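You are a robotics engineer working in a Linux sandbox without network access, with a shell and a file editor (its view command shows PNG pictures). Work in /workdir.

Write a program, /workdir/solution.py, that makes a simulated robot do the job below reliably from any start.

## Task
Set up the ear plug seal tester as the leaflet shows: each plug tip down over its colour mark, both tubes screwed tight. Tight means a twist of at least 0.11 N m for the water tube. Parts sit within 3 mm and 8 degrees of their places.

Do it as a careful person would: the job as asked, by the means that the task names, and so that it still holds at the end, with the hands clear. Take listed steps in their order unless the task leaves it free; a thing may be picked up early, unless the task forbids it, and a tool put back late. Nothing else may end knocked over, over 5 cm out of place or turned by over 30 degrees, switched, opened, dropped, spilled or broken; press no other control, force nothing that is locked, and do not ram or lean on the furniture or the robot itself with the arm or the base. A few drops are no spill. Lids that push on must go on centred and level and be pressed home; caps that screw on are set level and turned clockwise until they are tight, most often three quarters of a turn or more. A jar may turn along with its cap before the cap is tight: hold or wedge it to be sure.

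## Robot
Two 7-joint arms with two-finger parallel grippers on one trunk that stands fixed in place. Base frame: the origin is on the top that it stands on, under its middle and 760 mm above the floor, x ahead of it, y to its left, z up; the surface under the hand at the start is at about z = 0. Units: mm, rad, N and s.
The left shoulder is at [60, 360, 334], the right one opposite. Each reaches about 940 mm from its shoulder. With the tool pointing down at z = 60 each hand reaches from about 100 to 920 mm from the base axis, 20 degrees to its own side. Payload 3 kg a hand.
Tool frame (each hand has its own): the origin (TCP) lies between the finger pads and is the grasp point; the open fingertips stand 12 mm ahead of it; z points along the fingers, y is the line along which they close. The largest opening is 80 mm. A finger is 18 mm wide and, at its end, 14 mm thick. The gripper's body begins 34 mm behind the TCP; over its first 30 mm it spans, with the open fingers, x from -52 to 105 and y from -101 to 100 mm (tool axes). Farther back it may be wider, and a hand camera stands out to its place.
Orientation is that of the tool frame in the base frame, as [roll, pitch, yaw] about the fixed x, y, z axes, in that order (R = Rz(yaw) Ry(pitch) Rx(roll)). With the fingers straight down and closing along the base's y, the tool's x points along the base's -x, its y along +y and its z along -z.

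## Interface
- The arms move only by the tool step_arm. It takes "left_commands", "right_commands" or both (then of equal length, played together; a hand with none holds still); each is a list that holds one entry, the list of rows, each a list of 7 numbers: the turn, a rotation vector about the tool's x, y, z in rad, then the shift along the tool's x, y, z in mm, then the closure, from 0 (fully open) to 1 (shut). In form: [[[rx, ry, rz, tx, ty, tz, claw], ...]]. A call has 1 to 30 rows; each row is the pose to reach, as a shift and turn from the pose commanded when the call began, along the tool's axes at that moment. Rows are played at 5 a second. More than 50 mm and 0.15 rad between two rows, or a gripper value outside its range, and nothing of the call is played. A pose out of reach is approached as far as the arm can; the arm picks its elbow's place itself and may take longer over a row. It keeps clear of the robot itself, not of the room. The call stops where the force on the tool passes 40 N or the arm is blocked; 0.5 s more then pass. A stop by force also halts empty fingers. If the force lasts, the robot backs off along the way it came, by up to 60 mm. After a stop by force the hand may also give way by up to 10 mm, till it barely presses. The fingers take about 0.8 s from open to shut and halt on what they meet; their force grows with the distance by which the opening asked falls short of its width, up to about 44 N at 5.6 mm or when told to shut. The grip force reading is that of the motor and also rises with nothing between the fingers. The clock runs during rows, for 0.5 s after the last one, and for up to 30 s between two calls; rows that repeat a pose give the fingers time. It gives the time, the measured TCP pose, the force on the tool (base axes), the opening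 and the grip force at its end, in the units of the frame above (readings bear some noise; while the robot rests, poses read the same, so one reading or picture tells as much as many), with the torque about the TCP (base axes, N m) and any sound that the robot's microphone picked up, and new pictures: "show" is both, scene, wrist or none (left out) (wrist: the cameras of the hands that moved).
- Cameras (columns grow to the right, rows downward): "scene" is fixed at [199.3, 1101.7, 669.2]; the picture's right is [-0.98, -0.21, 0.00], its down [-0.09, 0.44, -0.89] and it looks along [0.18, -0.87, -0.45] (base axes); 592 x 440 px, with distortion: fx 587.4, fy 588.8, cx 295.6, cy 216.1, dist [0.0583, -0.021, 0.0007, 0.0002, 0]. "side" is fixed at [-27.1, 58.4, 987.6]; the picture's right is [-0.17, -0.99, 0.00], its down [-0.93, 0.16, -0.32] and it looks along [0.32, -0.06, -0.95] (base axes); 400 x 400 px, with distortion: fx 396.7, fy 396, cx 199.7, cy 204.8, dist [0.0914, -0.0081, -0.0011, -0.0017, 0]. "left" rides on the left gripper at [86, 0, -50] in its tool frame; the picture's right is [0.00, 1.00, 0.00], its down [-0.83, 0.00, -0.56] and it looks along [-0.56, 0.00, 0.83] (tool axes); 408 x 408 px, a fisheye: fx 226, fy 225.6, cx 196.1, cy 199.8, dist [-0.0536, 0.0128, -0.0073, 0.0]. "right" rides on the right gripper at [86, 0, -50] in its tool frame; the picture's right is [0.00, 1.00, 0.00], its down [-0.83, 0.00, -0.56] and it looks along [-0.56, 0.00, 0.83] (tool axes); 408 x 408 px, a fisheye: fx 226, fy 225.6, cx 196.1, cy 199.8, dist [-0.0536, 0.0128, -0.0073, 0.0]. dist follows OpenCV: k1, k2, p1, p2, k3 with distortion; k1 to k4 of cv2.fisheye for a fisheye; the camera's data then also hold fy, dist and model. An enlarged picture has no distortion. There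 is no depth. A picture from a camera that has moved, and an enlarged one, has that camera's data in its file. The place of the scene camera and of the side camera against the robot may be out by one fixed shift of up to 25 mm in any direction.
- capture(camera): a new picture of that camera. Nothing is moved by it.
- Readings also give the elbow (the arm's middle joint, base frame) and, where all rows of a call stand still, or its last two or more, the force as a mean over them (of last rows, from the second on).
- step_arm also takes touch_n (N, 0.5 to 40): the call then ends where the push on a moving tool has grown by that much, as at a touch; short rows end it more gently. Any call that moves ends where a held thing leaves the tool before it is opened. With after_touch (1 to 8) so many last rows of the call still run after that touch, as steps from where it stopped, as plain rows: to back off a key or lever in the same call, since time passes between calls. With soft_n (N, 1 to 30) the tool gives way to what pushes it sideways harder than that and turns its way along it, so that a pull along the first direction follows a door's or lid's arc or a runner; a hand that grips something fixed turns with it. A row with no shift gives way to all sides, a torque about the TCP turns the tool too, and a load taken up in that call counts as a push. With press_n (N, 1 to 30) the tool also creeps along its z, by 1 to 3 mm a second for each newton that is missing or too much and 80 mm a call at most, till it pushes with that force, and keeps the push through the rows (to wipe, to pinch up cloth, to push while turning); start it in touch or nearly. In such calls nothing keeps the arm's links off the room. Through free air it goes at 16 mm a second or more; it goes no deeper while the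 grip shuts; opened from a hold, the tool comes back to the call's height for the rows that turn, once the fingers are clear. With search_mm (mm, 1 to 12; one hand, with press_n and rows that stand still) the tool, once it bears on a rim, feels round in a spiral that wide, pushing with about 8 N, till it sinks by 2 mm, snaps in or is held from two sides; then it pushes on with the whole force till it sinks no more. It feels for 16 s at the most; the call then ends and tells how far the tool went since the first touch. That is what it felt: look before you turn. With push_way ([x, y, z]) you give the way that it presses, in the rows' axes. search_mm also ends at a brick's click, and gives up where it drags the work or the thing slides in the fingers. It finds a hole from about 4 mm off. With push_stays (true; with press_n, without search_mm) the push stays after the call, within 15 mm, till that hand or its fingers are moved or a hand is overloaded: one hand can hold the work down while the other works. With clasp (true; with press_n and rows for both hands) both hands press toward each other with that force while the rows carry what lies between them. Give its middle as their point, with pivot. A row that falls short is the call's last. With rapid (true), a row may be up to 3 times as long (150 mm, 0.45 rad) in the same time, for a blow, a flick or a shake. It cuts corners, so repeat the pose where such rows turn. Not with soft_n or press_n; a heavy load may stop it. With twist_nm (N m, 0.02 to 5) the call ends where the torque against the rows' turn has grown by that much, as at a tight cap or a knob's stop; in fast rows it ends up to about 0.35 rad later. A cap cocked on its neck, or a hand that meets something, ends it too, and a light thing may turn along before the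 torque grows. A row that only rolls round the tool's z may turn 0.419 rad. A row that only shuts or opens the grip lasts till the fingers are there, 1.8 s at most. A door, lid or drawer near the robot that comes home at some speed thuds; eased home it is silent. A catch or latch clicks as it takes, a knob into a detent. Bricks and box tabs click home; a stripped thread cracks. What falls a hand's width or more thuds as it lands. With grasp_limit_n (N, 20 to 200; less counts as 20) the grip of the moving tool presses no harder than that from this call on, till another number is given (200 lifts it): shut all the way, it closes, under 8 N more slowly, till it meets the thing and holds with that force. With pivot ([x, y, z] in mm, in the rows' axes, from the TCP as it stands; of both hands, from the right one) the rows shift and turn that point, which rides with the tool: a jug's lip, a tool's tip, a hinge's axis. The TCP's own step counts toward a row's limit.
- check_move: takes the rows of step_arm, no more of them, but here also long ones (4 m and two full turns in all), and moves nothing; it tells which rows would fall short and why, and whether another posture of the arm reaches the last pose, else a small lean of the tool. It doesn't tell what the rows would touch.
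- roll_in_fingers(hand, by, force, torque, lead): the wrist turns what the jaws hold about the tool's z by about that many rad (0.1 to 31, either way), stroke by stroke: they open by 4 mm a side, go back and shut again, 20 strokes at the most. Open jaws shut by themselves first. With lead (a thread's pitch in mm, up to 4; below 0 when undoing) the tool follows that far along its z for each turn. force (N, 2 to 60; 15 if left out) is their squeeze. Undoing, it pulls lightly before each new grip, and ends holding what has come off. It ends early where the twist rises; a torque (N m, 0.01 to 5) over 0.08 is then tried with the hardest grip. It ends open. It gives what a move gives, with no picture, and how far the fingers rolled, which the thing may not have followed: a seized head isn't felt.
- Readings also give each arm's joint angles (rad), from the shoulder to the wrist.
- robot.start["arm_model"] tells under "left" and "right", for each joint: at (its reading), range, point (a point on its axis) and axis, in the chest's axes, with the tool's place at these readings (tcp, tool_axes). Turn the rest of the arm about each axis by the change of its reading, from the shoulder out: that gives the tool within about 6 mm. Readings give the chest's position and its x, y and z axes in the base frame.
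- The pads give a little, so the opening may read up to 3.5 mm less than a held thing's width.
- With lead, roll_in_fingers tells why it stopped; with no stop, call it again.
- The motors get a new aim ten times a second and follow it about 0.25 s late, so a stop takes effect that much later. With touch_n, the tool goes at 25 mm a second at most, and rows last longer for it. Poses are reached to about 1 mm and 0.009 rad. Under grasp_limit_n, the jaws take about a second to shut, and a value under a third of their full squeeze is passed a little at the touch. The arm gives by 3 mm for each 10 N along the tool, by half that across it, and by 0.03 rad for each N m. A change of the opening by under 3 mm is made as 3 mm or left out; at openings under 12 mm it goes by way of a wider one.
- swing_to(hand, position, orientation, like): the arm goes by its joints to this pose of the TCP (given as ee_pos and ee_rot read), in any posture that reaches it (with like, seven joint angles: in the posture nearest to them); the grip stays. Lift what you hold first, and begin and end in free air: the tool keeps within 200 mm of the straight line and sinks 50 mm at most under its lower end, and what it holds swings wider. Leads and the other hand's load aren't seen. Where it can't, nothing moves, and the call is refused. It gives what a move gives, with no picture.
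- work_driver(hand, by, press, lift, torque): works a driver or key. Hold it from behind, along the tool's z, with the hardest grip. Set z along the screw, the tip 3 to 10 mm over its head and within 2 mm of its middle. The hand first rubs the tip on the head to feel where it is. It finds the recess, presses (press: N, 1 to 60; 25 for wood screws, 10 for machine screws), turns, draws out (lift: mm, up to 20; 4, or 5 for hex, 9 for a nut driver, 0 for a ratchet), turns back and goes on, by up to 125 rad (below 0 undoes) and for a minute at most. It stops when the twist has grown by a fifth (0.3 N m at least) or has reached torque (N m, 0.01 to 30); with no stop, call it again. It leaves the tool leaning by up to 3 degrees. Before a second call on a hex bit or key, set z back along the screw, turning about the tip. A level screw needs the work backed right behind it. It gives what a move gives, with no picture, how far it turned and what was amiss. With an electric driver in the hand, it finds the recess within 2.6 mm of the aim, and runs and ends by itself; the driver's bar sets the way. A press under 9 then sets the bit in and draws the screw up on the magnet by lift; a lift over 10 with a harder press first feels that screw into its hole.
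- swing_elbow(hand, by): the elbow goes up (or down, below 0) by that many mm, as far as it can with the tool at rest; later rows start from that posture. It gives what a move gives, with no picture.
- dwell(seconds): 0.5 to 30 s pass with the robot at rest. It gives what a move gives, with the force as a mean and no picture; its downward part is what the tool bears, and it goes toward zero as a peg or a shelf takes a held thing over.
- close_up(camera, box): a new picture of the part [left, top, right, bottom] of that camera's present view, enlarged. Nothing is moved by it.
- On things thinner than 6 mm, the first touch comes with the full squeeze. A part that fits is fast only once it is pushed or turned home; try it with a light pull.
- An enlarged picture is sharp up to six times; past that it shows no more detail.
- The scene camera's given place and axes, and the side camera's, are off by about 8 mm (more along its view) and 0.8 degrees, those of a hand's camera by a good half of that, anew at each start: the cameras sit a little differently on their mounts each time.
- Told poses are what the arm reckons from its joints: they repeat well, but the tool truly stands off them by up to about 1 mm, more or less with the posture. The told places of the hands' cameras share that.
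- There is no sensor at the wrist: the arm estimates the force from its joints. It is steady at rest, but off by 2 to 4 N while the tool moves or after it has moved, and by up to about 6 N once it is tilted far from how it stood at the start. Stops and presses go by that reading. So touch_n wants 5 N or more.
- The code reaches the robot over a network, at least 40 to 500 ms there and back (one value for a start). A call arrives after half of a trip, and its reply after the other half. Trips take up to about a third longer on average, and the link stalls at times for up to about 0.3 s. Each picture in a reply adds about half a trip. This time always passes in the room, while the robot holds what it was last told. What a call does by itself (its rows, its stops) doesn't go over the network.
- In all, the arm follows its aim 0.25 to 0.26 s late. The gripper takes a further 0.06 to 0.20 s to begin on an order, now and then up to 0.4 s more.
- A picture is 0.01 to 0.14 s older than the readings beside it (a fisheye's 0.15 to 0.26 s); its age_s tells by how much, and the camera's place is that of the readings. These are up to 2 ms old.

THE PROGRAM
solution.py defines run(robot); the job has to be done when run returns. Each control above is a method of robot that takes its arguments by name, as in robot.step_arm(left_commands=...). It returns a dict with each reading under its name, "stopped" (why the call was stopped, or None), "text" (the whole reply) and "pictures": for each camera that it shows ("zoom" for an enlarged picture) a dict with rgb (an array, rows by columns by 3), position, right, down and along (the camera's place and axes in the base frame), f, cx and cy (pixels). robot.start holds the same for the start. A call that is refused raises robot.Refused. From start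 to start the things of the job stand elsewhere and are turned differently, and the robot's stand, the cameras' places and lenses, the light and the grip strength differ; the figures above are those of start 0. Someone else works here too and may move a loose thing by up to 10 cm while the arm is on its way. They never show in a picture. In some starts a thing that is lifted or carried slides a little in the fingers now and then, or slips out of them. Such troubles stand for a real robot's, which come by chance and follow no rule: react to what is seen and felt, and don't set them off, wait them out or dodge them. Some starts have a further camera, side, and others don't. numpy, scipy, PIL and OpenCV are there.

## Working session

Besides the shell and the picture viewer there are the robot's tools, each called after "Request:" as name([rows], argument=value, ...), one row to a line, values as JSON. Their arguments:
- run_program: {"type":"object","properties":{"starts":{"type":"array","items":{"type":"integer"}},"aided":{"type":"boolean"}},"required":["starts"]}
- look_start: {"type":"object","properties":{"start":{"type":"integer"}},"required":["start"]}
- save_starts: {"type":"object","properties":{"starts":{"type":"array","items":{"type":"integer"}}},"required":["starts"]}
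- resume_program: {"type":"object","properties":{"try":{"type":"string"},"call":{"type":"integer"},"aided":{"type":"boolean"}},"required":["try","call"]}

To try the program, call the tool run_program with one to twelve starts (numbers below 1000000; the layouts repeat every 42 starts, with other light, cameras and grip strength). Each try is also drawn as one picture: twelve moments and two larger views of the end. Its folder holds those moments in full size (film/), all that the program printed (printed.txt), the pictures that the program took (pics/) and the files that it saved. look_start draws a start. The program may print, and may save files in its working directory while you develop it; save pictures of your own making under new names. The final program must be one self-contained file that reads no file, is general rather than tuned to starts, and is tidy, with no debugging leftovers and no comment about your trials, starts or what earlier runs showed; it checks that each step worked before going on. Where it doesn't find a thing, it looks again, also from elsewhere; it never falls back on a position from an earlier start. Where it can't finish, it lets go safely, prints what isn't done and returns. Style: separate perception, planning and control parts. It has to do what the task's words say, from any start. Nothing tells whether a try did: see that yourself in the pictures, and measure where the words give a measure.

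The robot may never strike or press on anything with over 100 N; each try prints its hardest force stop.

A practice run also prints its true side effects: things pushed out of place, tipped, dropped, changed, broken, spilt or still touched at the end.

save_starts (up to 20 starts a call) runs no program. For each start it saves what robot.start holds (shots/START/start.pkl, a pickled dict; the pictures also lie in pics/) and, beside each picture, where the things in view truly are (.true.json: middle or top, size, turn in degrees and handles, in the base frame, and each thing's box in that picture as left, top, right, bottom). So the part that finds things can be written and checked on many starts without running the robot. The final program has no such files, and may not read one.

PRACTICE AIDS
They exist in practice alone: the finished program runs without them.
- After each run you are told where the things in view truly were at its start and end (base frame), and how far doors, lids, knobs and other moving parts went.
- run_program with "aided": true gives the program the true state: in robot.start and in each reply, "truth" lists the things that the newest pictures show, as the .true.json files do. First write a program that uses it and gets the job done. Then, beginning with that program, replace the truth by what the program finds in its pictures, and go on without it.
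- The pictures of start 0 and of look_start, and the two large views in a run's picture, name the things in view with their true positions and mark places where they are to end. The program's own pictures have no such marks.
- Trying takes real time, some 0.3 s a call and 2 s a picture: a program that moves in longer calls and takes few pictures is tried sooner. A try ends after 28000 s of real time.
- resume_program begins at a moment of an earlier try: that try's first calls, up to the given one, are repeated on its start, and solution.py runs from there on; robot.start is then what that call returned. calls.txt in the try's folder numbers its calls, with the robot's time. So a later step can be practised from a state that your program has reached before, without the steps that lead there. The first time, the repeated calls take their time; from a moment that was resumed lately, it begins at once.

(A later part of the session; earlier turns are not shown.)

```bash
cd /workdir/dev && cat src/20_edges.py src/30_scene.py
```

```text
# ======================================================================================
# Perception
# ======================================================================================

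MOUNT = shift([86.2, 0, -50.2]) @ turn(Y, -0.598) @ turn(Z, np.pi / 2)
DIRECTIONS = 12
LIKELY, SURE = 0.25, 0.38


def sample(image, uv):
    flat = uv.reshape(len(uv), -1, 2).astype(np.float32)
    return cv2.remap(image, flat, None, cv2.INTER_LINEAR).reshape(uv.shape[:-1] + image.shape[2:])


def ramp(values, zero, one):
    return np.clip((values - zero) / (one - zero), 0, 1)


def remembered(method):
    """Makes a picture's method work out each of its results only once."""
    def lookup(self, *arguments):
        key = (method.__name__, *arguments)
        if key not in self.memory:
            self.memory[key] = method(self, *arguments)
        return self.memory[key]
    return lookup


class Picture:
    """A picture without distortion, its camera's pose, and the solids that may hide things in it."""

    def __init__(self, rgb, pose, focal, centre, blinds=()):
        self.rgb, self.pose, self.focal = rgb, pose, focal
        self.centre, self.blinds = np.asarray(centre, float), list(blinds)
        self.size, self.eye, self.memory = np.array(rgb.shape[1::-1]), spot(pose), {}

    def project(self, points):
        local = (points - self.eye) @ self.pose[:3, :3]
        return self.centre + self.focal * local[..., :2] / np.maximum(local[..., 2:], 1.0)

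    def on_level(self, uv, height):
        """The points at a height that are seen at the given pixels."""
        ray = (np.asarray(uv, float) - self.centre) / self.focal @ self.pose[:3, :2].T + self.pose[:3, 2]
        return self.eye + ray * ((height - self.eye[2]) / np.minimum(ray[..., 2], -1e-3))[..., None]

    def scale(self, point):
        """Pixels to a millimetre at a point."""
        return self.focal / max((point - self.eye) @ self.pose[:3, 2], 20.0)

    def shows(self, points):
        uv = self.project(points)
        seen = ((uv > 2) & (uv < self.size - 3)).all(-1)
        for blind in self.blinds:
            seen &= ~blind.cuts(self.eye, points)
        return seen

    def normals(self, points, tangents):
        return unit(self.project(points + 0.05 * tangents) - self.project(points))[..., ::-1] * [1, -1]

    @remembered
    def slopes(self, blur):
        """Colour gradients along columns and rows, in units of the picture's grain."""
        smooth = cv2.GaussianBlur(np.sqrt(self.rgb.astype(np.float32) + 10), (0, 0), blur)
        dx, dy = (cv2.Sobel(smooth, cv2.CV_32F, i, 1 - i, scale=blur / 8) for i in (1, 0))
        grain = np.percentile(np.hypot(norm(dx[::3, ::3]), norm(dy[::3, ::3])), 30) + 0.01
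        return dx / grain, dy / grain

    @remembered
    def edge_maps(self, cell):
        """For each direction: how much more of an edge each cell holds than the cells round it."""
        dx, dy = self.slopes(max(0.8, cell / 4))
        xx, xy, yy = ((a * b).sum(-1) for a, b in ((dx, dx), (dx, dy), (dy, dy)))
        strength = np.maximum(np.sqrt(np.hypot(xx - yy, 2 * xy)) - 1.0, 0)
        strength, angle = strength / (strength + 2.5), np.arctan2(2 * xy, xx - yy)
        maps = []
        for direction in np.arange(DIRECTIONS, dtype=np.float32) * np.float32(2 * np.pi / DIRECTIONS):
            edge = cv2.dilate(strength * ramp(np.cos(angle - direction), 0.55, 0.92), np.ones((cell | 1,) * 2))
            edge = cv2.GaussianBlur(edge[::cell, ::cell], (0, 0), 0.6)
            maps.append(edge - cv2.blur(edge, (15, 15)))
        return np.array(maps)

    @remembered
    def colours(self):
        """How well each pixel has each of the parts' colours, from 0 to 1."""
        red, green, blue = np.moveaxis(np.log(cv2.GaussianBlur(self.rgb.astype(np.float32), (0, 0), 1.0) + 6), -1, 0)
        usual = np.log(np.float32(min(np.median(self.rgb[..., 1]), 110) + 6))
        grey = ramp(np.abs(red - blue), 0.32, 0.2)
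        return {"blue": ramp(blue - red, 0.5, 0.75),
                "yellow": ramp(green - blue, 0.4, 0.7),
                "peach": ramp(red - green, 0.03, 0.09) * ramp(green - blue, 0.45, 0.33) * ramp(red - usual, 0, 0.25),
                "black": grey * ramp(green - usual, -0.1, -0.35),
                "white": grey * ramp(green - usual, -0.05, 0.2)}

    def has_colour(self, name, point, reach):
        """Whether a colour shows anywhere within reach (mm) of a point."""
        span = reach * self.scale(point)
        (left, top), (right, bottom) = np.maximum(self.project(point) + [[-span], [span]], 0).astype(int)
        return (self.colours()[name][top:bottom, left:right] > 0.5).sum() > 20 * self.scale(point) ** 2

    def match(self, points, tangents, is_line, reach):
        """For points on a model's edges: the nearest strong image edges, their normals and weights."""
        uv, normal = self.project(points), self.normals(points, tangents)
        steps = np.arange(-np.ceil(reach) - 1, np.ceil(reach) + 1.1, 0.5)
        dx, dy = (sample(g, uv[:, None] + steps[:, None] * normal[:, None]) for g in self.slopes(1.0))
        for slope in (dx, dy):
            slope[is_line] = 3 * np.gradient(slope[is_line], axis=1)
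        nx, ny = normal.T[:, :, None, None]
        across, astray = norm(dx * nx + dy * ny), norm(dy * nx - dx * ny)
        strength = np.maximum(across - 1.5 * astray - 0.7, 0)[:, 1:-1]
        before, here, after = across[:, :-2], across[:, 1:-1], across[:, 2:]
        merit = np.log1p(strength) * (here >= before) * (here > after) * np.exp(-0.7 * (steps[1:-1] / reach) ** 2)
        best = np.arange(len(uv)), merit.argmax(1)
        peak = 0.25 * (after - before)[best] / np.maximum((2 * here - before - after)[best], 1e-6)
        weight = (strength / (strength + 2.0))[best] * (merit[best] > 0)
        return uv + (steps[1:-1][best[1]] + np.clip(peak, -0.5, 0.5))[:, None] * normal, normal, weight


class Match:
    """A posed shape's edges, each paired with an edge of a picture that lies within reach (mm)."""

    def __init__(self, shape, pose, picture, reach):
        points, tangents, plain = shape.edges(spot(inverse(pose), picture.eye))
        seen = (plain > 0.2) & picture.shows(apply(pose, points))
        self.picture, self.points, self.plain = picture, points[seen], plain[seen]
        self.share = self.plain.sum() / plain.sum()
        self.reach = max(1.5, reach * picture.scale(spot(pose, shape.middle)))
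        self.targets, self.normals, self.weights = np.zeros((0, 2)), np.zeros((0, 2)), np.zeros(0)
        if seen.any():
            self.targets, self.normals, strength = picture.match(
                apply(pose, self.points), tangents[seen] @ pose[:3, :3].T, shape.is_line[seen], self.reach)
            self.weights = strength * self.plain

    def errors(self, pose):
        return np.sum((self.picture.project(apply(pose, self.points)) - self.targets) * self.normals, 1)

    def trust(self, errors):
        return self.weights / (1 + (errors / (0.7 * self.reach)) ** 2) ** 2


def refine(matches, poses_of, values, doubt):
    """Gauss-Newton steps on the values that give each match's pose; doubt is how far from 0 each may be."""
    def errors(values):
        return [match.errors(pose) for match, pose in zip(matches, poses_of(values))]

    base = np.concatenate(errors(values))
    jacobian = np.stack([(np.concatenate(errors(values + d)) - base) / 1e-4 for d in 1e-4 * np.eye(len(values))], 1)
    prior = 4 / np.square(doubt)
    for _ in range(3):
        residuals = errors(values)
        trust = np.concatenate([match.trust(r) for match, r in zip(matches, residuals)])
        values = values - np.linalg.solve(jacobian.T @ (jacobian * trust[:, None]) + np.diag(prior),
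                                          jacobian.T @ (trust * np.concatenate(residuals)) + prior * values)
    return values


LOOSE = np.array([0.3, 0.3, 0.3, 10, 10, 6])
LEVEL = np.array([0.004, 0.004, 0.3, 10, 10, 0.4])


def fit(shape, pose, pictures, doubt=LOOSE, axes=np.eye(4)):
    """Moves a pose till the shape's edges lie on the pictures'; doubt is for turns and shifts in the axes."""
    frame = shift(spot(pose, shape.middle) - spot(axes)) @ axes
    rest, values = inverse(frame) @ pose, np.zeros(6)

    def poses_of(values):
        return [frame @ from_step(values) @ rest] * len(pictures)

    for reach in np.geomspace(1.6 * shape.grain, 0.45, 5):
        matches = [Match(shape, pose, picture, reach) for picture in pictures]
        values = refine(matches, poses_of, values, doubt)
        pose = poses_of(values)[0]
    return pose


def rating(shape, pose, picture):
    """How well a picture bears out a pose, from 0 to 1, by the edges and the colours that it should show."""
    match = Match(shape, pose, picture, 0.7)
    score = match.trust(match.errors(pose)).sum() / max(match.plain.sum(), 12.0)
    for colour, points in shape.colours.items():
        points = apply(pose, points)
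        points = points[picture.shows(points)]
        if len(points) and shape.is_round:
            score *= ramp(sample(picture.colours()[colour], picture.project(points)).mean(), 0.15, 0.55)
    return score


def slide(shape, poses, picture, reach):
    """Slides each pose level by up to reach (mm) to where it suits the picture; returns poses and scores."""
    middles = spot(poses, shape.middle)
    scale = picture.scale(middles[0])
    cell = max(2, round(shape.grain * scale))
    span = int(np.ceil(reach * scale / cell))
    points, tangents, weights = shape.edges(spot(inverse(poses), picture.eye))
    points = apply(poses, points)
    normals = picture.normals(points, tangents @ np.swapaxes(poses[:, :3, :3], 1, 2))
    layers = np.round(np.arctan2(normals[..., 1], normals[..., 0]) * DIRECTIONS / np.pi).astype(int) % DIRECTIONS
    weights, maps = weights / weights.sum(1, keepdims=True), picture.edge_maps(cell)
    for colour, spots in shape.colours.items():
        points = np.concatenate([points, apply(poses, spots)], 1)
        layers = np.pad(layers, ((0, 0), (0, len(spots))), constant_values=len(maps))
        weights = np.pad(weights, ((0, 0), (0, len(spots))), constant_values=0.3 / len(spots))
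        maps = np.concatenate([maps, picture.colours()[colour][None, ::cell, ::cell]])
    width = 2 * span + 1
    windows = sliding_window_view(np.pad(maps, ((0, 0), (width, width), (width, width))), (width, width), (1, 2))
    corners = np.round(picture.project(points) / cell).astype(int) + span + 1
    corners = np.clip(corners, 0, np.array(windows.shape[2:0:-1]) - 1)
    totals = np.array([weight[weight > 0] @ windows[layer[weight > 0], *corner[weight > 0].T[::-1]].reshape(-1, width ** 2)
                       for weight, layer, corner in zip(weights.astype(np.float32), layers, corners)])
    offsets = cell * (np.stack(np.divmod(totals.argmax(1), width)[::-1], 1) - span)
    return shift(picture.on_level(picture.project(middles) + offsets, middles[:, 2]) - middles) @ poses, totals.max(1)


def resting_poses(shape, quick=False):
    """The ways in which a shape may stand, lean or lie on a level at z = 0, with its middle over the origin."""
    if shape.is_round:
        rings = [(0, 1), (22, 10), (shape.lying_tilt, 32), (180, 1)]
        if not quick:
            rings += [(11, 6), (36, 16), (56, 22), (shape.lying_tilt - 14, 28), (shape.lying_tilt + 14, 28), (160, 8)]
        poses = np.concatenate([turn(Z, around(count)) @ turn(Y, np.radians(tilt)) for tilt, count in rings])
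    elif shape is DECK:
        poses = np.concatenate([turn(Z, around(48) / 2) @ lean for lean in
                                (np.eye(4), *turn(Y, [-0.25, 0.25]), *turn(X, [-0.12, 0.12]))])
    else:
        poses = turn(Z, around(96))
    lowest = apply(poses, shape.surface)[..., 2].min(1)
    return shift(-np.c_[spot(poses, shape.middle)[:, :2], lowest]) @ poses


@dataclass(eq=False)
class Part:
    shape: Shape
    pose: np.ndarray
    score: float = 1.0

    @property
    def middle(self):
        return spot(self.pose, self.shape.middle)

    @property
    def axis(self):
        return self.pose[:3, 2]

    def surface(self):
        return apply(self.pose, self.shape.surface)

    def solids(self):
        return [solid.moved(self.pose) for solid in self.shape.solids]


def best_fit(shape, poses, pictures, **options):
    """Fits each of a few poses and returns the part that all the pictures bear out best."""
    fitted = [fit(shape, pose, pictures, **options) for pose in poses]
    parts = [Part(shape, pose, min(rating(shape, pose, picture) for picture in pictures)) for pose in fitted]
    return max(parts, key=lambda part: part.score)


def seek(shape, poses, pictures, reach, count=3, **options):
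    """The part that the pictures show within reach of one of many poses."""
    poses, scores = slide(shape, poses, pictures[-1], reach)
    return best_fit(shape, poses[np.argsort(-scores)[:count]], pictures, **options)


def calibrate(sightings, board_level):
    """The correction to a hand camera's mount, and the stand's pose, from pictures and the stand in each."""
    guess = levelled(sightings[0][1], board_level)
    pictures = [picture for picture, _ in sightings]

    def poses_of(values):
        back, stand = inverse(from_step(values[:6])), guess @ from_step(values[6:])
        return [picture.pose @ back @ inverse(picture.pose) @ stand for picture in pictures]

    def mismatch(values):
        errors = [picture.project(apply(pose, STAND.rims[::4, 0])) - picture.project(apply(seen, STAND.rims[::4, 0]))
                  for (picture, seen), pose in zip(sightings, poses_of(values))]
        return np.r_[np.ravel(errors), values / doubt]

    doubt = np.array([0.02, 0.02, 0.02, 8, 8, 8, 0.001, 0.001, 0.2, 30, 30, 0.3])
    values = least_squares(mismatch, np.zeros(12), x_scale=doubt, loss="soft_l1").x
    for reach in (2.0, 1.2, 0.8):
        matches = [Match(STAND, pose, picture, reach) for picture, pose in zip(pictures, poses_of(values))]
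        values = refine(matches, poses_of, values, doubt)
    return from_step(values[:6]), levelled(guess @ from_step(values[6:]), board_level)


def levelled(pose, height):
    """A pose set upright, with its origin at a height."""
    return shift((height - pose[2, 3]) * Z) @ swing(pose[:3, 2], Z, spot(pose)) @ pose


def furnishings():
    """Keep-out zones in the stand's frame: leaflet, mouse, laptop, tripod, ear block and plug case."""
    laptop = turn(Z, 0.45)
    return [Solid(shift([244, 135, 124]) @ turn(Y, 0.524), [1, 211, 153], pad=3),
            block((252, 362), (-80, 350), (-9, 135)),
            Solid(shift([177, -401, 8]) @ turn(Z, 0.68), [40, 21, 9], pad=9),
            Solid(shift([313, -590, 36]) @ laptop, [125, 170, 45], pad=5),
            Solid(shift([203, -640, 155]) @ laptop, [25, 170, 165], pad=10),
            block((-93, 127), (-650, -535), (-9, 410), pad=10),
            block((-107, 113), (-710, -505), (-9, 31)),
            block((-70, 6), (428, 540), (-9, 33), pad=2),
            block((-88, 24), (446, 522), (-9, 33), pad=2),
            drum(24, (-9, 32), (358, -136))]


BOARD_LEVEL = 9.0
BOARD = [block((-92, 148), (-350, 350), (-BOARD_LEVEL, 0)), block((-57, -31), (-260, -160), (0, 19)),
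         block((64, 104), (171, 179), (0, 8)), block((64, 104), (281, 289), (0, 8))]
MAST = [block((-65, 62), (-50, 50), (0, 105)), block((-190, 5), (-35, 35), (0, 950), pad=10)]


class Scene:
    """What is known of the bench: the furnishings, the stand, the seats filled and the parts lying about."""

    def __init__(self, stand):
        self.bench = self.stand = stand
        self.board = [solid.moved(stand) for solid in BOARD]
        self.room = [solid.moved(stand) for solid in furnishings()] + MAST
        self.loose, self.filled = [], []

    def seated(self, seat):
        return Part(seat.shape, self.stand @ seat.pose)

    def tester(self):
        return [Part(STAND, self.stand)] + [self.seated(seat) for seat in self.filled]

    def solids(self, but=None):
        return (self.room + self.board + [solid for part in self.tester() for solid in part.solids()]
                + [solid.padded(2) for part in self.loose if part is not but for solid in part.solids()])

    def level(self, points):
        """The height of the table, the board, the stand's plate or the deck under each point."""
        out = np.zeros(points.shape[:-1])
        for solid in [self.board[0]] + [part.solids()[0] for part in self.tester() if not part.shape.is_round]:
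            over = (np.abs(solid.local(points)[..., :2]) < solid.half[:2]).all(-1)
            out = np.where(over, spot(solid.pose)[2] + solid.half[2], out)
        return out

    def free_spots(self, part):
        """The roomiest place on the board to either side of the stand, for setting a part down."""
        others = [solid for solid in self.solids(but=part) if solid is not self.board[0]]
        for side in (1, -1):
            spots = apply(self.bench, np.mgrid[-10:100:25, 140:270:25, 0:1].reshape(3, -1).T * [1, side, 1])
            room = np.minimum.reduce([solid.distance(spots + 5 * Z) for solid in others])
            merit = np.minimum(room, 65) - 0.1 * norm(spots - spot(self.bench, [40, 0, 0]))
            if room[merit.argmax()] > 32:
                yield spots[merit.argmax()]


def mark_colours(picture, stand):
    """The colour of the mark by each of the stand's two stations."""
    marks = apply(stand, np.array([dots(2, PLATE_TOP, centre) for centre in MARKS]))
    first, second = sample(picture.colours()["yellow"], picture.project(marks)).mean(1)
    return ("yellow", "black") if first >= second else ("black", "yellow")


def candidates(shape, pictures, scene):
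    """Parts of one shape that pictures from one place may show on the bench, the likeliest first."""
    grid = np.mgrid[-40:720:40, -600:601:40, 0:1].reshape(3, -1).T.astype(float)
    grid[:, 2] = scene.level(grid)
    middles = grid + 0.7 * shape.middle
    margins = np.array([np.minimum(uv := p.project(middles), p.size - uv).min(1) * p.shows(middles) for p in pictures])
    resting, guesses = resting_poses(shape, quick=True), []
    for point, middle, margin, index in zip(grid, middles, margins.max(0), margins.argmax(0)):
        picture = pictures[index]
        if margin > 10 and all(picture.has_colour(colour, middle, 22 + 0.5 * shape.height) for colour in shape.colours):
            poses, scores = slide(shape, shift(point) @ resting, picture, 24)
            poses = poses[np.argsort(-scores)[:2]]
            if Match(shape, poses[0], picture, 1).share > 0.7:
                guesses.append((scores.max(), poses, [picture]))
    guesses.sort(key=lambda guess: -guess[0])
    parts = sorted((best_fit(shape, *guess[1:]) for guess in guesses[:10]), key=lambda part: -part.score)
    return [part for i, part in enumerate(parts) if all(norm(part.middle - p.middle) > 20 for p in parts[:i])]


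def steadied(part, eye, scene):
    """The nearest pose in which the part stands or lies flat, and is seen from the eye in the same place."""
    tilt, rests = angle_between(part.axis, Z), np.radians([0, part.shape.lying_tilt, 180])
    pose = turn(unit(np.cross(Z, part.axis)), rests[np.abs(rests - tilt).argmin()] - tilt, part.middle) @ part.pose
    ray = part.middle - eye
    return shift(ray * (scene.level(part.middle) - apply(pose, part.shape.surface)[:, 2].min()) / ray[2]) @ pose


def locate(guess, pictures, scene, reach):
    """A loose part as the pictures show it, sought in all its attitudes within reach of a guess."""
    shape, resting = guess.shape, resting_poses(guess.shape)
    free = max(seek(shape, shift(guess.middle - spot(resting, shape.middle)) @ resting, pictures, reach, 4),
               seek(shape, guess.pose[None], pictures, reach), key=lambda part: part.score)
    flat = seek(shape, steadied(free, pictures[-1].eye, scene)[None], pictures, 8, doubt=LEVEL)
    return flat if flat.score > 0.85 * free.score else free


def locate_held(part, picture, tool):
    """A part in the fingers, where it may have slid and tipped about the line along which they close."""
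    tipped = turn(tool[:3, 1], np.linspace(-0.42, 0.42, 13), spot(tool, 6 * Z)) @ part.pose
    ways = [way * d for way in (Z, tool[:3, 2], part.axis) for d in np.arange(-12, 13, 1.5)]
    options = dict(doubt=np.array([0.02, 0.3, 0.05, 1.2, 0.6, 4]), axes=tool)
    stayed = best_fit(part.shape, [part.pose], [picture], **options)
    slid = seek(part.shape, (shift(ways)[:, None] @ tipped).reshape(-1, 4, 4), [picture], 0, 5, **options)
    found = stayed if stayed.score > 0.9 * slid.score else slid
    return trued(found, part, picture.eye, spot(tool)) if part.shape.is_round else found


def trued(found, expected, eye, grasp):
    """One picture tells a round part's distance and slight lean poorly; these are taken from how it was gripped."""
    pose, ray = found.pose, unit(found.middle - eye)
    if angle_between(found.axis, expected.axis) < 0.065:
        pose = swing(found.axis, expected.axis, found.middle) @ pose
    gripped = spot(expected.pose, spot(inverse(expected.pose), grasp) * Z)
    depth = np.linalg.lstsq(np.c_[ray, pose[:3, 2]], gripped - spot(pose), rcond=0.2)[0][0]
    return Part(found.shape, shift(np.clip(depth, -2.5, 2.5) * ray) @ pose, found.score)


def locate_seated(part, picture):
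    """A part at its seat, where it may stand too high or askew."""
    leans = [np.eye(4)] + [turn(axis, 0.15, spot(part.pose)) for axis in heading(around(6))]
    poses = [shift(rise * Z) @ lean @ part.pose for rise in range(0, 20, 2) for lean in leans]
    options = dict(doubt=np.array([0.1, 0.1, 0.05, 1, 1, 3]))
    home = best_fit(part.shape, [part.pose], [picture], **options)
    other = seek(part.shape, np.array(poses), [picture], 2, **options)
    return home if home.score > 0.85 * other.score else other
```

```bash
cd /workdir/dev && cat src/40_kin.py src/50_plan.py
```

```text
# ======================================================================================
# Planning
# ======================================================================================

def hand_solids(gap):
    """The gripper in its tool frame: fingers, body, side box, camera and its stalk."""
    solids = []
    for side in (-1, 1):
        solids.append(block((-9, 9), side * (gap / 2 + np.array([0, 14])), (-10, 12), spacing=6))
        solids.append(block((-10.5, 10.5), side * (gap / 2 + np.array([7, 24])), (-35, -8)))
    return solids + [
        block((-22, 22), (-102, 102), (-150, -34), spacing=24, pad=2),
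        block((-53, -22), (-18, 18), (-84, -35), spacing=18, pad=2),
        Solid(shift([88, 0, -67]) @ turn(Y, -0.6), [15, 15, 14], spacing=15, pad=3),
        block((22, 80), (-8, 8), (-100, -66), spacing=35, pad=2)]


class Space:
    """The solids that one arm has to keep clear of; the table top at z = 0 is always among them."""

    def __init__(self, solids):
        self.solids = solids
        self.frames = inverse(np.array([solid.pose for solid in solids]))
        self.half, self.rounded, self.pad = (np.array([[getattr(solid, name)] for solid in solids])
                                             for name in ("half", "rounded", "pad"))

    def distances(self, points):
        """From each solid (rows) to each of the points (columns)."""
        return surface_distance(apply(self.frames, points), self.half, self.rounded) - self.pad

    def distance(self, points):
        return np.minimum(self.distances(points.reshape(-1, 3)).min(0).reshape(points.shape[:-1]), points[..., 2])

    def clearance(self, body, poses, enough=20.0):
        """How far solids that ride on a frame stay from everything, at each pose of that frame."""
        out, back = np.full(len(poses), enough), inverse(poses)
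        for piece in body:
            points = apply(poses, piece.points())
            out = np.minimum(out, points[..., 2].min(1) - piece.pad)
            close = self.distances(spot(poses, spot(piece.pose))) < norm(piece.half) + piece.pad + enough
            for index in np.flatnonzero(close.any(1)):
                solid, which = self.solids[index], close[index] & (out > -8)
                if which.any():
                    gaps = solid.distance(points[which]).min(1) - piece.pad
                    if np.median(solid.half) < 30 and gaps.min() < 30:
                        gaps = np.minimum(gaps, piece.distance(apply(back[which], solid.points())).min(1) - solid.pad)
                    out[which] = np.minimum(out[which], gaps)
        return out


def signed_angle(axis, a, b):
    return np.arctan2(np.cross(a, b) @ axis, np.sum(a * b, -1) - (a @ axis) * (b @ axis))


def two_turns(first, second, a, b, branch):
    """Angles about two square axes, the second applied first, that take direction a to b."""
    a, b = np.broadcast_arrays(unit(a), unit(b))
    u, v = b @ first, a @ second
    rest = 1 - u * u - v * v
    w = branch * np.sqrt(np.where(rest > 0, rest, np.nan))
    between = np.stack([u, v, w], -1) @ np.array([first, second, np.cross(first, second)])
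    return signed_angle(first, between, b), signed_angle(second, a, between)


class Chain:
    """One arm's kinematics and the balls that cover its links."""

    def __init__(self, model, chest):
        self.at, self.limits = np.array(model["at"]), np.array(model["range"])
        self.points = apply(chest, np.array(model["point"]))
        self.axes = unit(np.array(model["axis"]) @ chest[:3, :3].T)
        tool = shift(model["tcp"])
        tool[:3, :3] = Rotation.from_matrix(np.array(model["tool_axes"]).T).as_matrix()
        self.tool_at = chest @ tool
        shoulder, _, upper, elbow, wrist, _, flange = self.points
        forearm = self.axes[4] * np.sign(self.axes[4] @ (wrist - elbow))
        balls = [(2, shoulder + f * (upper - shoulder), 62) for f in (0.35, 0.6, 0.85)]
        balls += [(3, elbow + d * self.axes[3], 62) for d in (-50, 50)]
        balls += [(4, wrist - d * forearm, 60) for d in (290, 220, 0)]
        balls += [(4, wrist - d * forearm + 75 * self.axes[5], 52) for d in (150, 75, 0)]
        balls += [(5, flange - d * self.tool_at[:3, 2], 52) for d in (147, 92, 37)]
        self.ball_links, self.ball_centres, self.radii = (np.array(column) for column in zip(*balls))

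    def joint(self, index, change):
        return turn(self.axes[index], change, self.points[index])

    def links(self, joints):
        moves = [self.joint(i, joints[..., i] - self.at[i]) for i in range(7)]
        return list(itertools.accumulate(moves, np.matmul))

    def tool(self, joints):
        return self.links(joints)[-1] @ self.tool_at

    def balls(self, joints):
        links = self.links(joints)
        return np.stack([spot(links[i], c) for i, c in zip(self.ball_links, self.ball_centres)], -2)

    def pedestal(self):
        x, y, z = self.points[0]
        column = [drum(radius, (0, top), (x, y), pad=2) for radius, top in ((73, 35), (68, 70), (64, 105), (60, z))]
        return column + [block((x - 155, x + 17), (y - 95, y + 95), (0, 16), pad=1),
                         block((x - 155, x + 8), (y - 84, y + 84), (0, 100), pad=2)]

    def solids(self, joints):
        """The moving links, as obstacles for the other arm."""
        shoulder = Solid(shift(self.points[0]) @ turn(self.axes[0], joints[0]), [0, 70, 30], pad=64)
        return [shoulder] + [Solid(shift(c), [0, 0, 0], pad=r + 10) for c, r in zip(self.balls(joints), self.radii)]

    def postures(self, pose, last=None):
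        """Joint angles that reach a pose, for each of many angles of the last joint."""
        last = np.linspace(*self.limits[6], 64) if last is None else last
        shoulder, elbow, wrist = self.points[[0, 3, 4]]
        rest = pose @ inverse(self.tool_at) @ self.joint(6, self.at[6] - last)
        upper, lower = shoulder - elbow, wrist - elbow
        reach = norm(spot(rest, wrist) - shoulder)
        cosine = (upper @ upper + lower @ lower - reach ** 2) / (2 * norm(upper) * norm(lower))
        bend = signed_angle(self.axes[3], lower, upper)
        q4 = bend - np.sign(bend) * np.arccos(np.where(np.abs(cosine) < 1, cosine, np.nan))
        found = []
        for wrist_branch, shoulder_branch in itertools.product((-1, 1), repeat=2):
            q5, q6 = two_turns(self.axes[4], self.axes[5], spot(inverse(rest), shoulder) - wrist,
                               spot(self.joint(3, -q4), shoulder) - wrist, wrist_branch)
            ball = (rest @ self.joint(5, -q6) @ self.joint(4, -q5) @ self.joint(3, -q4))[:, :3, :3]
            q1, q2 = two_turns(self.axes[0], self.axes[1], self.axes[2], ball @ self.axes[2], shoulder_branch)
            twist = (self.joint(1, -q2) @ self.joint(0, -q1))[:, :3, :3] @ ball
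            q3 = signed_angle(self.axes[2], self.axes[1], twist @ self.axes[1])
            found.append(np.stack([q1, q2, q3, q4, q5, q6, last - self.at[6]], -1) + self.at)
        found = np.concatenate(found)
        found = found[np.isfinite(found).all(1)]
        middle = self.limits.mean(1)
        found = (found - middle + np.pi) % (2 * np.pi) - np.pi + middle
        return found[self.slack(found).min(1) > 0.04]

    def follow(self, joints, pose):
        """The posture that the arm slides into when its tool goes straight to a pose, or None."""
        for _ in range(40):
            links = np.array(self.links(joints))
            tool = links[-1] @ self.tool_at
            error = np.r_[to_step(pose @ inverse(tool))[:3], (spot(pose) - spot(tool)) / 300]
            if norm(error) < 1e-3:
                return joints if self.slack(joints).min() > 0 else None
            axes = np.einsum("nij,nj->ni", links[:, :3, :3], self.axes)
            arms = spot(tool) - np.einsum("nij,nj->ni", links[:, :3, :3], self.points) - spot(links)
            jacobian = np.c_[axes, np.cross(axes, arms) / 300]
            step = jacobian @ np.linalg.solve(jacobian.T @ jacobian + 1e-3 * np.eye(6), error)
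            joints = joints + step * min(1, 0.2 / norm(step))
        return None

    def slack(self, joints):
        """How far each joint is from its end; the stretched elbow counts as an end."""
        low = np.maximum(self.limits[:, 0], [-9, -9, -9, 0.68, -9, -9, -9])
        return np.minimum(joints - low, self.limits[:, 1] - joints)

    def strain(self, joints):
        """Low for postures with the elbow up and all joints far from their ends."""
        near_end = np.maximum(0, 1 - self.slack(joints) / 0.35)
        awkward = ramp(np.abs(joints[..., [1, 3, 4]]), np.array([1.1, 2.8, 1.8]), np.array([1.5, 3.0, 2.6]))
        return 2.0 * (near_end ** 2).sum(-1) + 3.0 * awkward.sum(-1) + np.square(joints[..., [2, 4]]) @ [0.5, 0.15]


class Router:
    """Finds clear postures and joint paths for one arm and what rides on its tool."""

    def __init__(self, chain, space, body):
        self.chain, self.space, self.body = chain, space, body

    def link_clearance(self, joints):
        gaps = self.space.distance(self.chain.balls(joints)) - self.chain.radii
        return gaps[..., 1:].min(-1)

    def posture(self, pose, near=None):
        """The easiest clear posture for a pose and its cost, or None."""
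        found = self.chain.postures(pose)
        cost = self.chain.strain(found) + (0 if near is None else 0.15 * norm(found - near))
        best = np.argsort(cost)[:12]
        best = best[self.link_clearance(found[best]) > 12]
        return (found[best[0]], cost[best[0]]) if len(best) else None

    def can_slide(self, joints, pose):
        reached = self.chain.follow(joints, pose)
        return reached is not None and self.link_clearance(reached) > 12

    def is_clear(self, a, b):
        """Whether the straight joint path keeps a margin that grows with the distance from its ends."""
        joints = np.linspace(a, b, 4 + int(norm(b - a) / 0.04))
        if self.link_clearance(joints)[1:-1].min() < min(10, *self.link_clearance(joints[[0, -1]]) - 2):
            return False
        poses = self.chain.tool(joints)
        gaps = self.space.clearance(self.body, poses)
        way = np.r_[0, np.cumsum(norm(np.diff(spot(poses), axis=0)))]
        need = np.minimum(np.minimum(gaps[0] + 0.1 * way, gaps[-1] + 0.1 * (way[-1] - way)) - 3, 14)
        return bool((gaps >= need).all())

    def route(self, start, goal, barred=()):
        """Postures from start to goal with clear straight paths between them, or None."""
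        nodes = [start, goal]
        for joints in (start, goal, (start + goal) / 2):
            for rise in (50, 120, 220, 330):
                found = self.chain.postures(shift(rise * Z) @ self.chain.tool(joints))
                nodes += list(found[np.argsort(norm(found - joints))[:1]])
            nodes += [np.array([joints[0] + joints[2], lean, 0, bend, 0, np.pi - bend - lean, joints[6]])
                      for lean, bend in ((-0.6, 2.6), (-0.5, 2.1))]
        detours = np.linspace(start, goal, 60) + np.random.default_rng(len(barred)).normal(0, 0.3, (60, 7))
        route = self.search(np.array(nodes), barred)
        return self.search(np.r_[nodes, detours], barred) if route is None else route

    def search(self, nodes, barred):
        """The shortest clear way from the first to the second of some postures, by way of the others, or None."""
        usable = (self.space.clearance(self.body, self.chain.tool(nodes)) > 16) & (self.chain.slack(nodes).min(1) > 0)
        usable[:2] = True
        nodes = nodes[usable]
        queue, reached = [(0.0, 0.0, [0])], set()
        while queue:
            _, length, path = heapq.heappop(queue)
            here = path[-1]
            if here in reached:
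                continue
            if len(path) > 1:
                leg = nodes[path[-2:]]
                if any(np.abs(leg - b).max() < 0.1 for b in barred) or not self.is_clear(*leg):
                    continue
            if here == 1:
                return nodes[path]
            reached.add(here)
            for other in set(range(len(nodes))) - reached:
                onward = length + 0.2 + norm(nodes[other] - nodes[here])
                heapq.heappush(queue, (onward + norm(nodes[1] - nodes[other]), onward, path + [other]))
        return None


CLUTTER = block((-300, 1000), (-800, 800), (0, 84))
TRANSIT_HEIGHT = 98.0
LEAST_STRAIN = 0.3
SIGHT_LINE = Solid(shift([55, 0, -24]) @ turn(Y, 0.72), [35, 0, 0], spacing=7)


@dataclass(eq=False)
class Grip:
    """A way to hold a part: the tool's pose in the part's frame, the part's width there, and a cost."""
    pose: np.ndarray
    width: float
    cost: float

    @property
    def from_above(self):
        return self.pose[2, 2] < -0.999


def round_grips(shape, width, section, heights):
    """Grips across a round section of a part, from above and leaning to all degrees."""
    axis = np.outer(np.arange(*section, 0.5), Z)
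    own, hand = Space([solid.moved(shift(500 * Z)) for solid in shape.solids]), hand_solids(width + 1)
    leans = np.radians([14, 26, 36, 44, 52, 60, 75, 90, 108, 128, 140])
    for lean, (rank, height), aside in itertools.product([0, *leans, *-leans], enumerate(heights), (0, 4, 7.5)):
        pose = shift([aside * np.sign(lean), 0, height]) @ turn(Y, lean) @ DOWN
        on_pads = np.clip(8.5 - np.abs(apply(inverse(pose), axis) - 3 * Z).max(1), 0, 3).sum() / 2
        if (lean or not aside) and on_pads > 11 and own.clearance(hand, shift([500 * Z]) @ pose)[0] > 0.2:
            yield Grip(pose, width, 1.5 * abs(lean) + 0.5 * bool(lean) + 0.3 * rank + 0.03 * aside
                       + 2 * ramp(on_pads, 22, 11))


def end_grips(shape):
    """Grips on both ends of a round part that lies on its side."""
    for spin in (np.pi / 2, -np.pi / 2):
        beside = shift(shape.middle + max(shape.radius - 3, 8.5) * X) @ turn(Y, np.pi / 2) @ DOWN
        yield Grip(beside @ turn(Z, spin), shape.height, 4.5 + 3 * (shape in PLUGS.values()))


def deck_grips():
    """Grips across the deck's width and, at a price, across one of its necks."""
    for lean in np.radians([0, 14, -14, 26, -26, 38, -38]):
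        raised = shift((12 * np.cos(lean) + 9 * abs(np.sin(lean)) + 1.4) * Z) @ turn(Y, lean) @ DOWN
        for y, spin in itertools.product((0, 22, -22), (np.pi / 2, -np.pi / 2)):
            yield Grip(shift(y * Y) @ turn(Z, spin) @ raised, 48, 3 * abs(lean) + 0.05 * abs(y))
        for centre, spin in itertools.product(SEATS, around(8)):
            yield Grip(shift([*centre, 10]) @ turn(Z, spin) @ raised, 28.3, 3 * abs(lean) + 3 + abs(np.sin(spin)))


SECTIONS = {CUP: [(36, (2, 40), (34, 39, 28, 10, 3))],
            TUBE: [(34, (18, 74), (61, 68, 32)), (38.8, (0, 16), (8, 3, -1))],
            CANAL: [(26, (20, 29.5), (33.3, 29, 25, 21)), (20, (1, 20), (6, 2))],
            **{plug: [(6.2, (20, 29.5), (30.5, 28, 33, 24, 20))] for plug in PLUGS.values()}}


@functools.cache
def grips(shape):
    kinds = [deck_grips()] if shape is DECK else [end_grips(shape)] + [round_grips(shape, *s) for s in SECTIONS[shape]]
    return sorted(itertools.chain(*kinds), key=lambda grip: grip.cost)


@dataclass
class Approach:
    """A tool pose at a part, the opening that the fingers come or go with, and the posture that reaches it."""
    pose: np.ndarray
    back: float
    opening: float
    joints: np.ndarray
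    cost: float

    @property
    def near(self):
        """The pose from which the hand comes in along its fingers."""
        return self.pose @ shift(-self.back * Z)


@dataclass
class Plan:
    """How one arm takes a part and where it puts it: on its seat, or somewhere to be gripped anew."""
    grip: Grip
    pick: Approach
    goal: np.ndarray
    place: Approach
    final: bool
    cost: float

    @property
    def on_tester(self):
        return self.final or self.goal[2, 3] > SHOULDER


class Planner:
    """Plans how one arm takes a part and puts it down, shunning tool poses that have failed before."""

    def __init__(self, part, chain, joints, space, shunned):
        self.part, self.chain, self.joints, self.space, self.shunned = part, chain, joints, space, shunned
        self.tool, self.memory = chain.tool(joints), {}

    def clear_poses(self, poses, back, openings):
        """Cost, opening and pose, for the tool poses that the hand can come into and be lifted out of.

        Poses that have failed cost more. The one that the hand is about to reach costs less and needs less room.
        """
        at_hand = np.array([is_close(pose, self.tool, 70, 0.2) for pose in poses])
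        for rank, opening in enumerate(openings):
            hand = hand_solids(opening)
            fits = self.space.clearance(hand, poses, 2.0) + 1.7 * at_hand > 1
            if fits.any() and opening <= 80:
                free = poses[fits]
                ways = [free @ shift(-d * Z) for d in (0, back / 2, back)] + [shift(h * Z) @ free for h in (25, 60)]
                gaps = self.space.clearance(hand, np.concatenate(ways), 8.0).reshape(len(ways), -1).min(0)
                costs = rank + ramp(gaps, 8, 1) + 0.8 * ramp(self.space.clearance([SIGHT_LINE], free), 16, 4)
                for pose, gap, cost, bonus in zip(free, gaps, costs, at_hand[fits]):
                    if gap + 1.7 * bonus > 1:
                        failures = sum(is_close(pose, other, 25, 0.6) for other in self.shunned)
                        yield cost + 3 * failures - bonus, opening, pose

    def approach(self, poses, grip, openings, joints):
        """The best of the tool poses for a grip, with the fingers at one of the openings, or None."""
        shape, poses = self.part.shape, poses[poses[..., 2, 2] < -0.45]
        if not len(poses):
            return None
        back = 27 - apply(inverse(grip.pose), shape.surface)[:, 2].min() if shape.is_round else 40
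        router, best = Router(self.chain, self.space, []), None
        for cost, opening, pose in sorted(self.clear_poses(poses, back, openings), key=lambda option: option[0]):
            if best and cost + LEAST_STRAIN >= best.cost:
                break
            posture, strain = router.posture(pose, joints) or (None, np.inf)
            if cost + strain < (best.cost if best else np.inf) and all(
                    router.can_slide(posture, shift(80 * Z) @ pose @ shift(-d * Z)) for d in (0, back)):
                best = Approach(pose, back, opening, posture, cost + strain)
        return best

    @remembered
    def pick(self, grip, skew):
        """Round parts are taken at any turn about their axis; lying ones also askew, to swivel as the fingers shut."""
        part, pose, spins = self.part, self.part.pose, [0]
        if part.shape.is_round:
            leaning = np.arctan2(part.axis[1], part.axis[0]) * (angle_between(part.axis, Z) > 0.15)
            pose, spins = along(spot(pose), part.axis), leaning + around(24)
        poses = turn(Z, skew, spot(pose, spot(grip.pose) * Z)) @ pose @ turn(Z, spins) @ grip.pose
        width = grip.width / np.cos(skew) + 28 * abs(np.tan(skew))
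        return self.approach(poses, grip, (width + 18, width + 8), self.joints)

    def place(self, grip, goal, joints):
        shape = self.part.shape
        poses = turn(Z, around(24 if shape.is_round else 2), spot(goal, shape.middle)) @ goal @ grip.pose
        poses = poses[self.space.clearance(hand_solids(grip.width - 1.5)[:4], poses, 2.0) > 0.3]
        return self.approach(poses, grip, [grip.width + 12], joints)

    def plan(self, goals, price, limit):
        """The cheapest plan under a limit that brings the part to one of the goals; price 0 is for its seat."""
        shape, best = self.part.shape, None
        skews = (0, 0.35, -0.35, 0.65, -0.65) if abs(self.part.axis[2]) < 0.3 else (0,)
        ways = [(price + grip.cost + 2 * bool(skew) + 2 * abs(skew), grip, skew)
                for grip in grips(shape) for skew in skews if price or grip.from_above or not shape.is_round]
        for cost, grip, skew in sorted(ways, key=lambda way: way[0]):
            if cost + 2 * LEAST_STRAIN >= limit:
                break
            for goal in goals:
                pick = (goal @ grip.pose)[2, 2] < -0.45 and self.pick(grip, skew)
                place = pick and cost + pick.cost + LEAST_STRAIN < limit and self.place(grip, goal, pick.joints)
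                if place and cost + pick.cost + place.cost < limit:
                    limit = cost + pick.cost + place.cost
                    best = Plan(grip, pick, place.pose @ inverse(grip.pose), place, not price, limit)
        return best


def goal_tiers(part, seat, scene):
    """Where a part may go next, with a price: its seat, else upright on the board (a plug in its canal), else lying."""
    shape, home = part.shape, scene.seated(seat).pose
    spots = sorted(scene.free_spots(part), key=lambda point: norm(point - part.middle))
    yield 0, [home]
    if shape in PLUGS.values():
        yield 2, [shift(rise * Z) @ home for rise in (1.5, 4.5)]
    elif shape.is_round:
        yield 2, [shift(point) for point in spots]
    if shape.is_round:
        lying = turn(Y, np.radians([shape.lying_tilt, -shape.lying_tilt])) @ shift(-shape.middle)
        lying = shift(-apply(lying[0], shape.surface)[:, 2].min() * Z) @ lying
        yield 5, [shift(point) @ rest for point in spots for rest in lying]


def is_close(a, b, distance, angle):
    return bool(norm(spot(a) - spot(b)) < distance and np.sum(a[:3, :3] * b[:3, :3]) > 1 + 2 * np.cos(angle))


def over_goal(goal, held, tool):
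    """The tool pose nearest to a given one that brings a part, held at a pose in the tool frame, to its goal."""
    now = tool @ held.pose
    if held.shape.is_round:
        return shift(spot(goal) - spot(now)) @ swing(now[:3, 2], goal[:3, 2], spot(now)) @ tool
    return goal @ turn(Z, np.pi * (goal[:3, 0] @ now[:3, 0] < 0)) @ inverse(held.pose)


def raised(pose, body, least):
    """A tool pose lifted by at least so much, and till all that rides on the tool is over the clutter."""
    lowest = min(apply(pose, solid.points())[:, 2].min() for solid in body)
    return shift(max(least, TRANSIT_HEIGHT - lowest) * Z) @ pose


def viewpoint(target, distance, yaw, tilt, aside):
    """The tool pose whose camera sees a target at a distance, and at an angle aside from its axis."""
    turned = turn(Z, yaw) @ DOWN @ turn(Y, tilt)
    return shift(target - spot(turned @ MOUNT @ turn(X, aside), distance * Z)) @ turned
```

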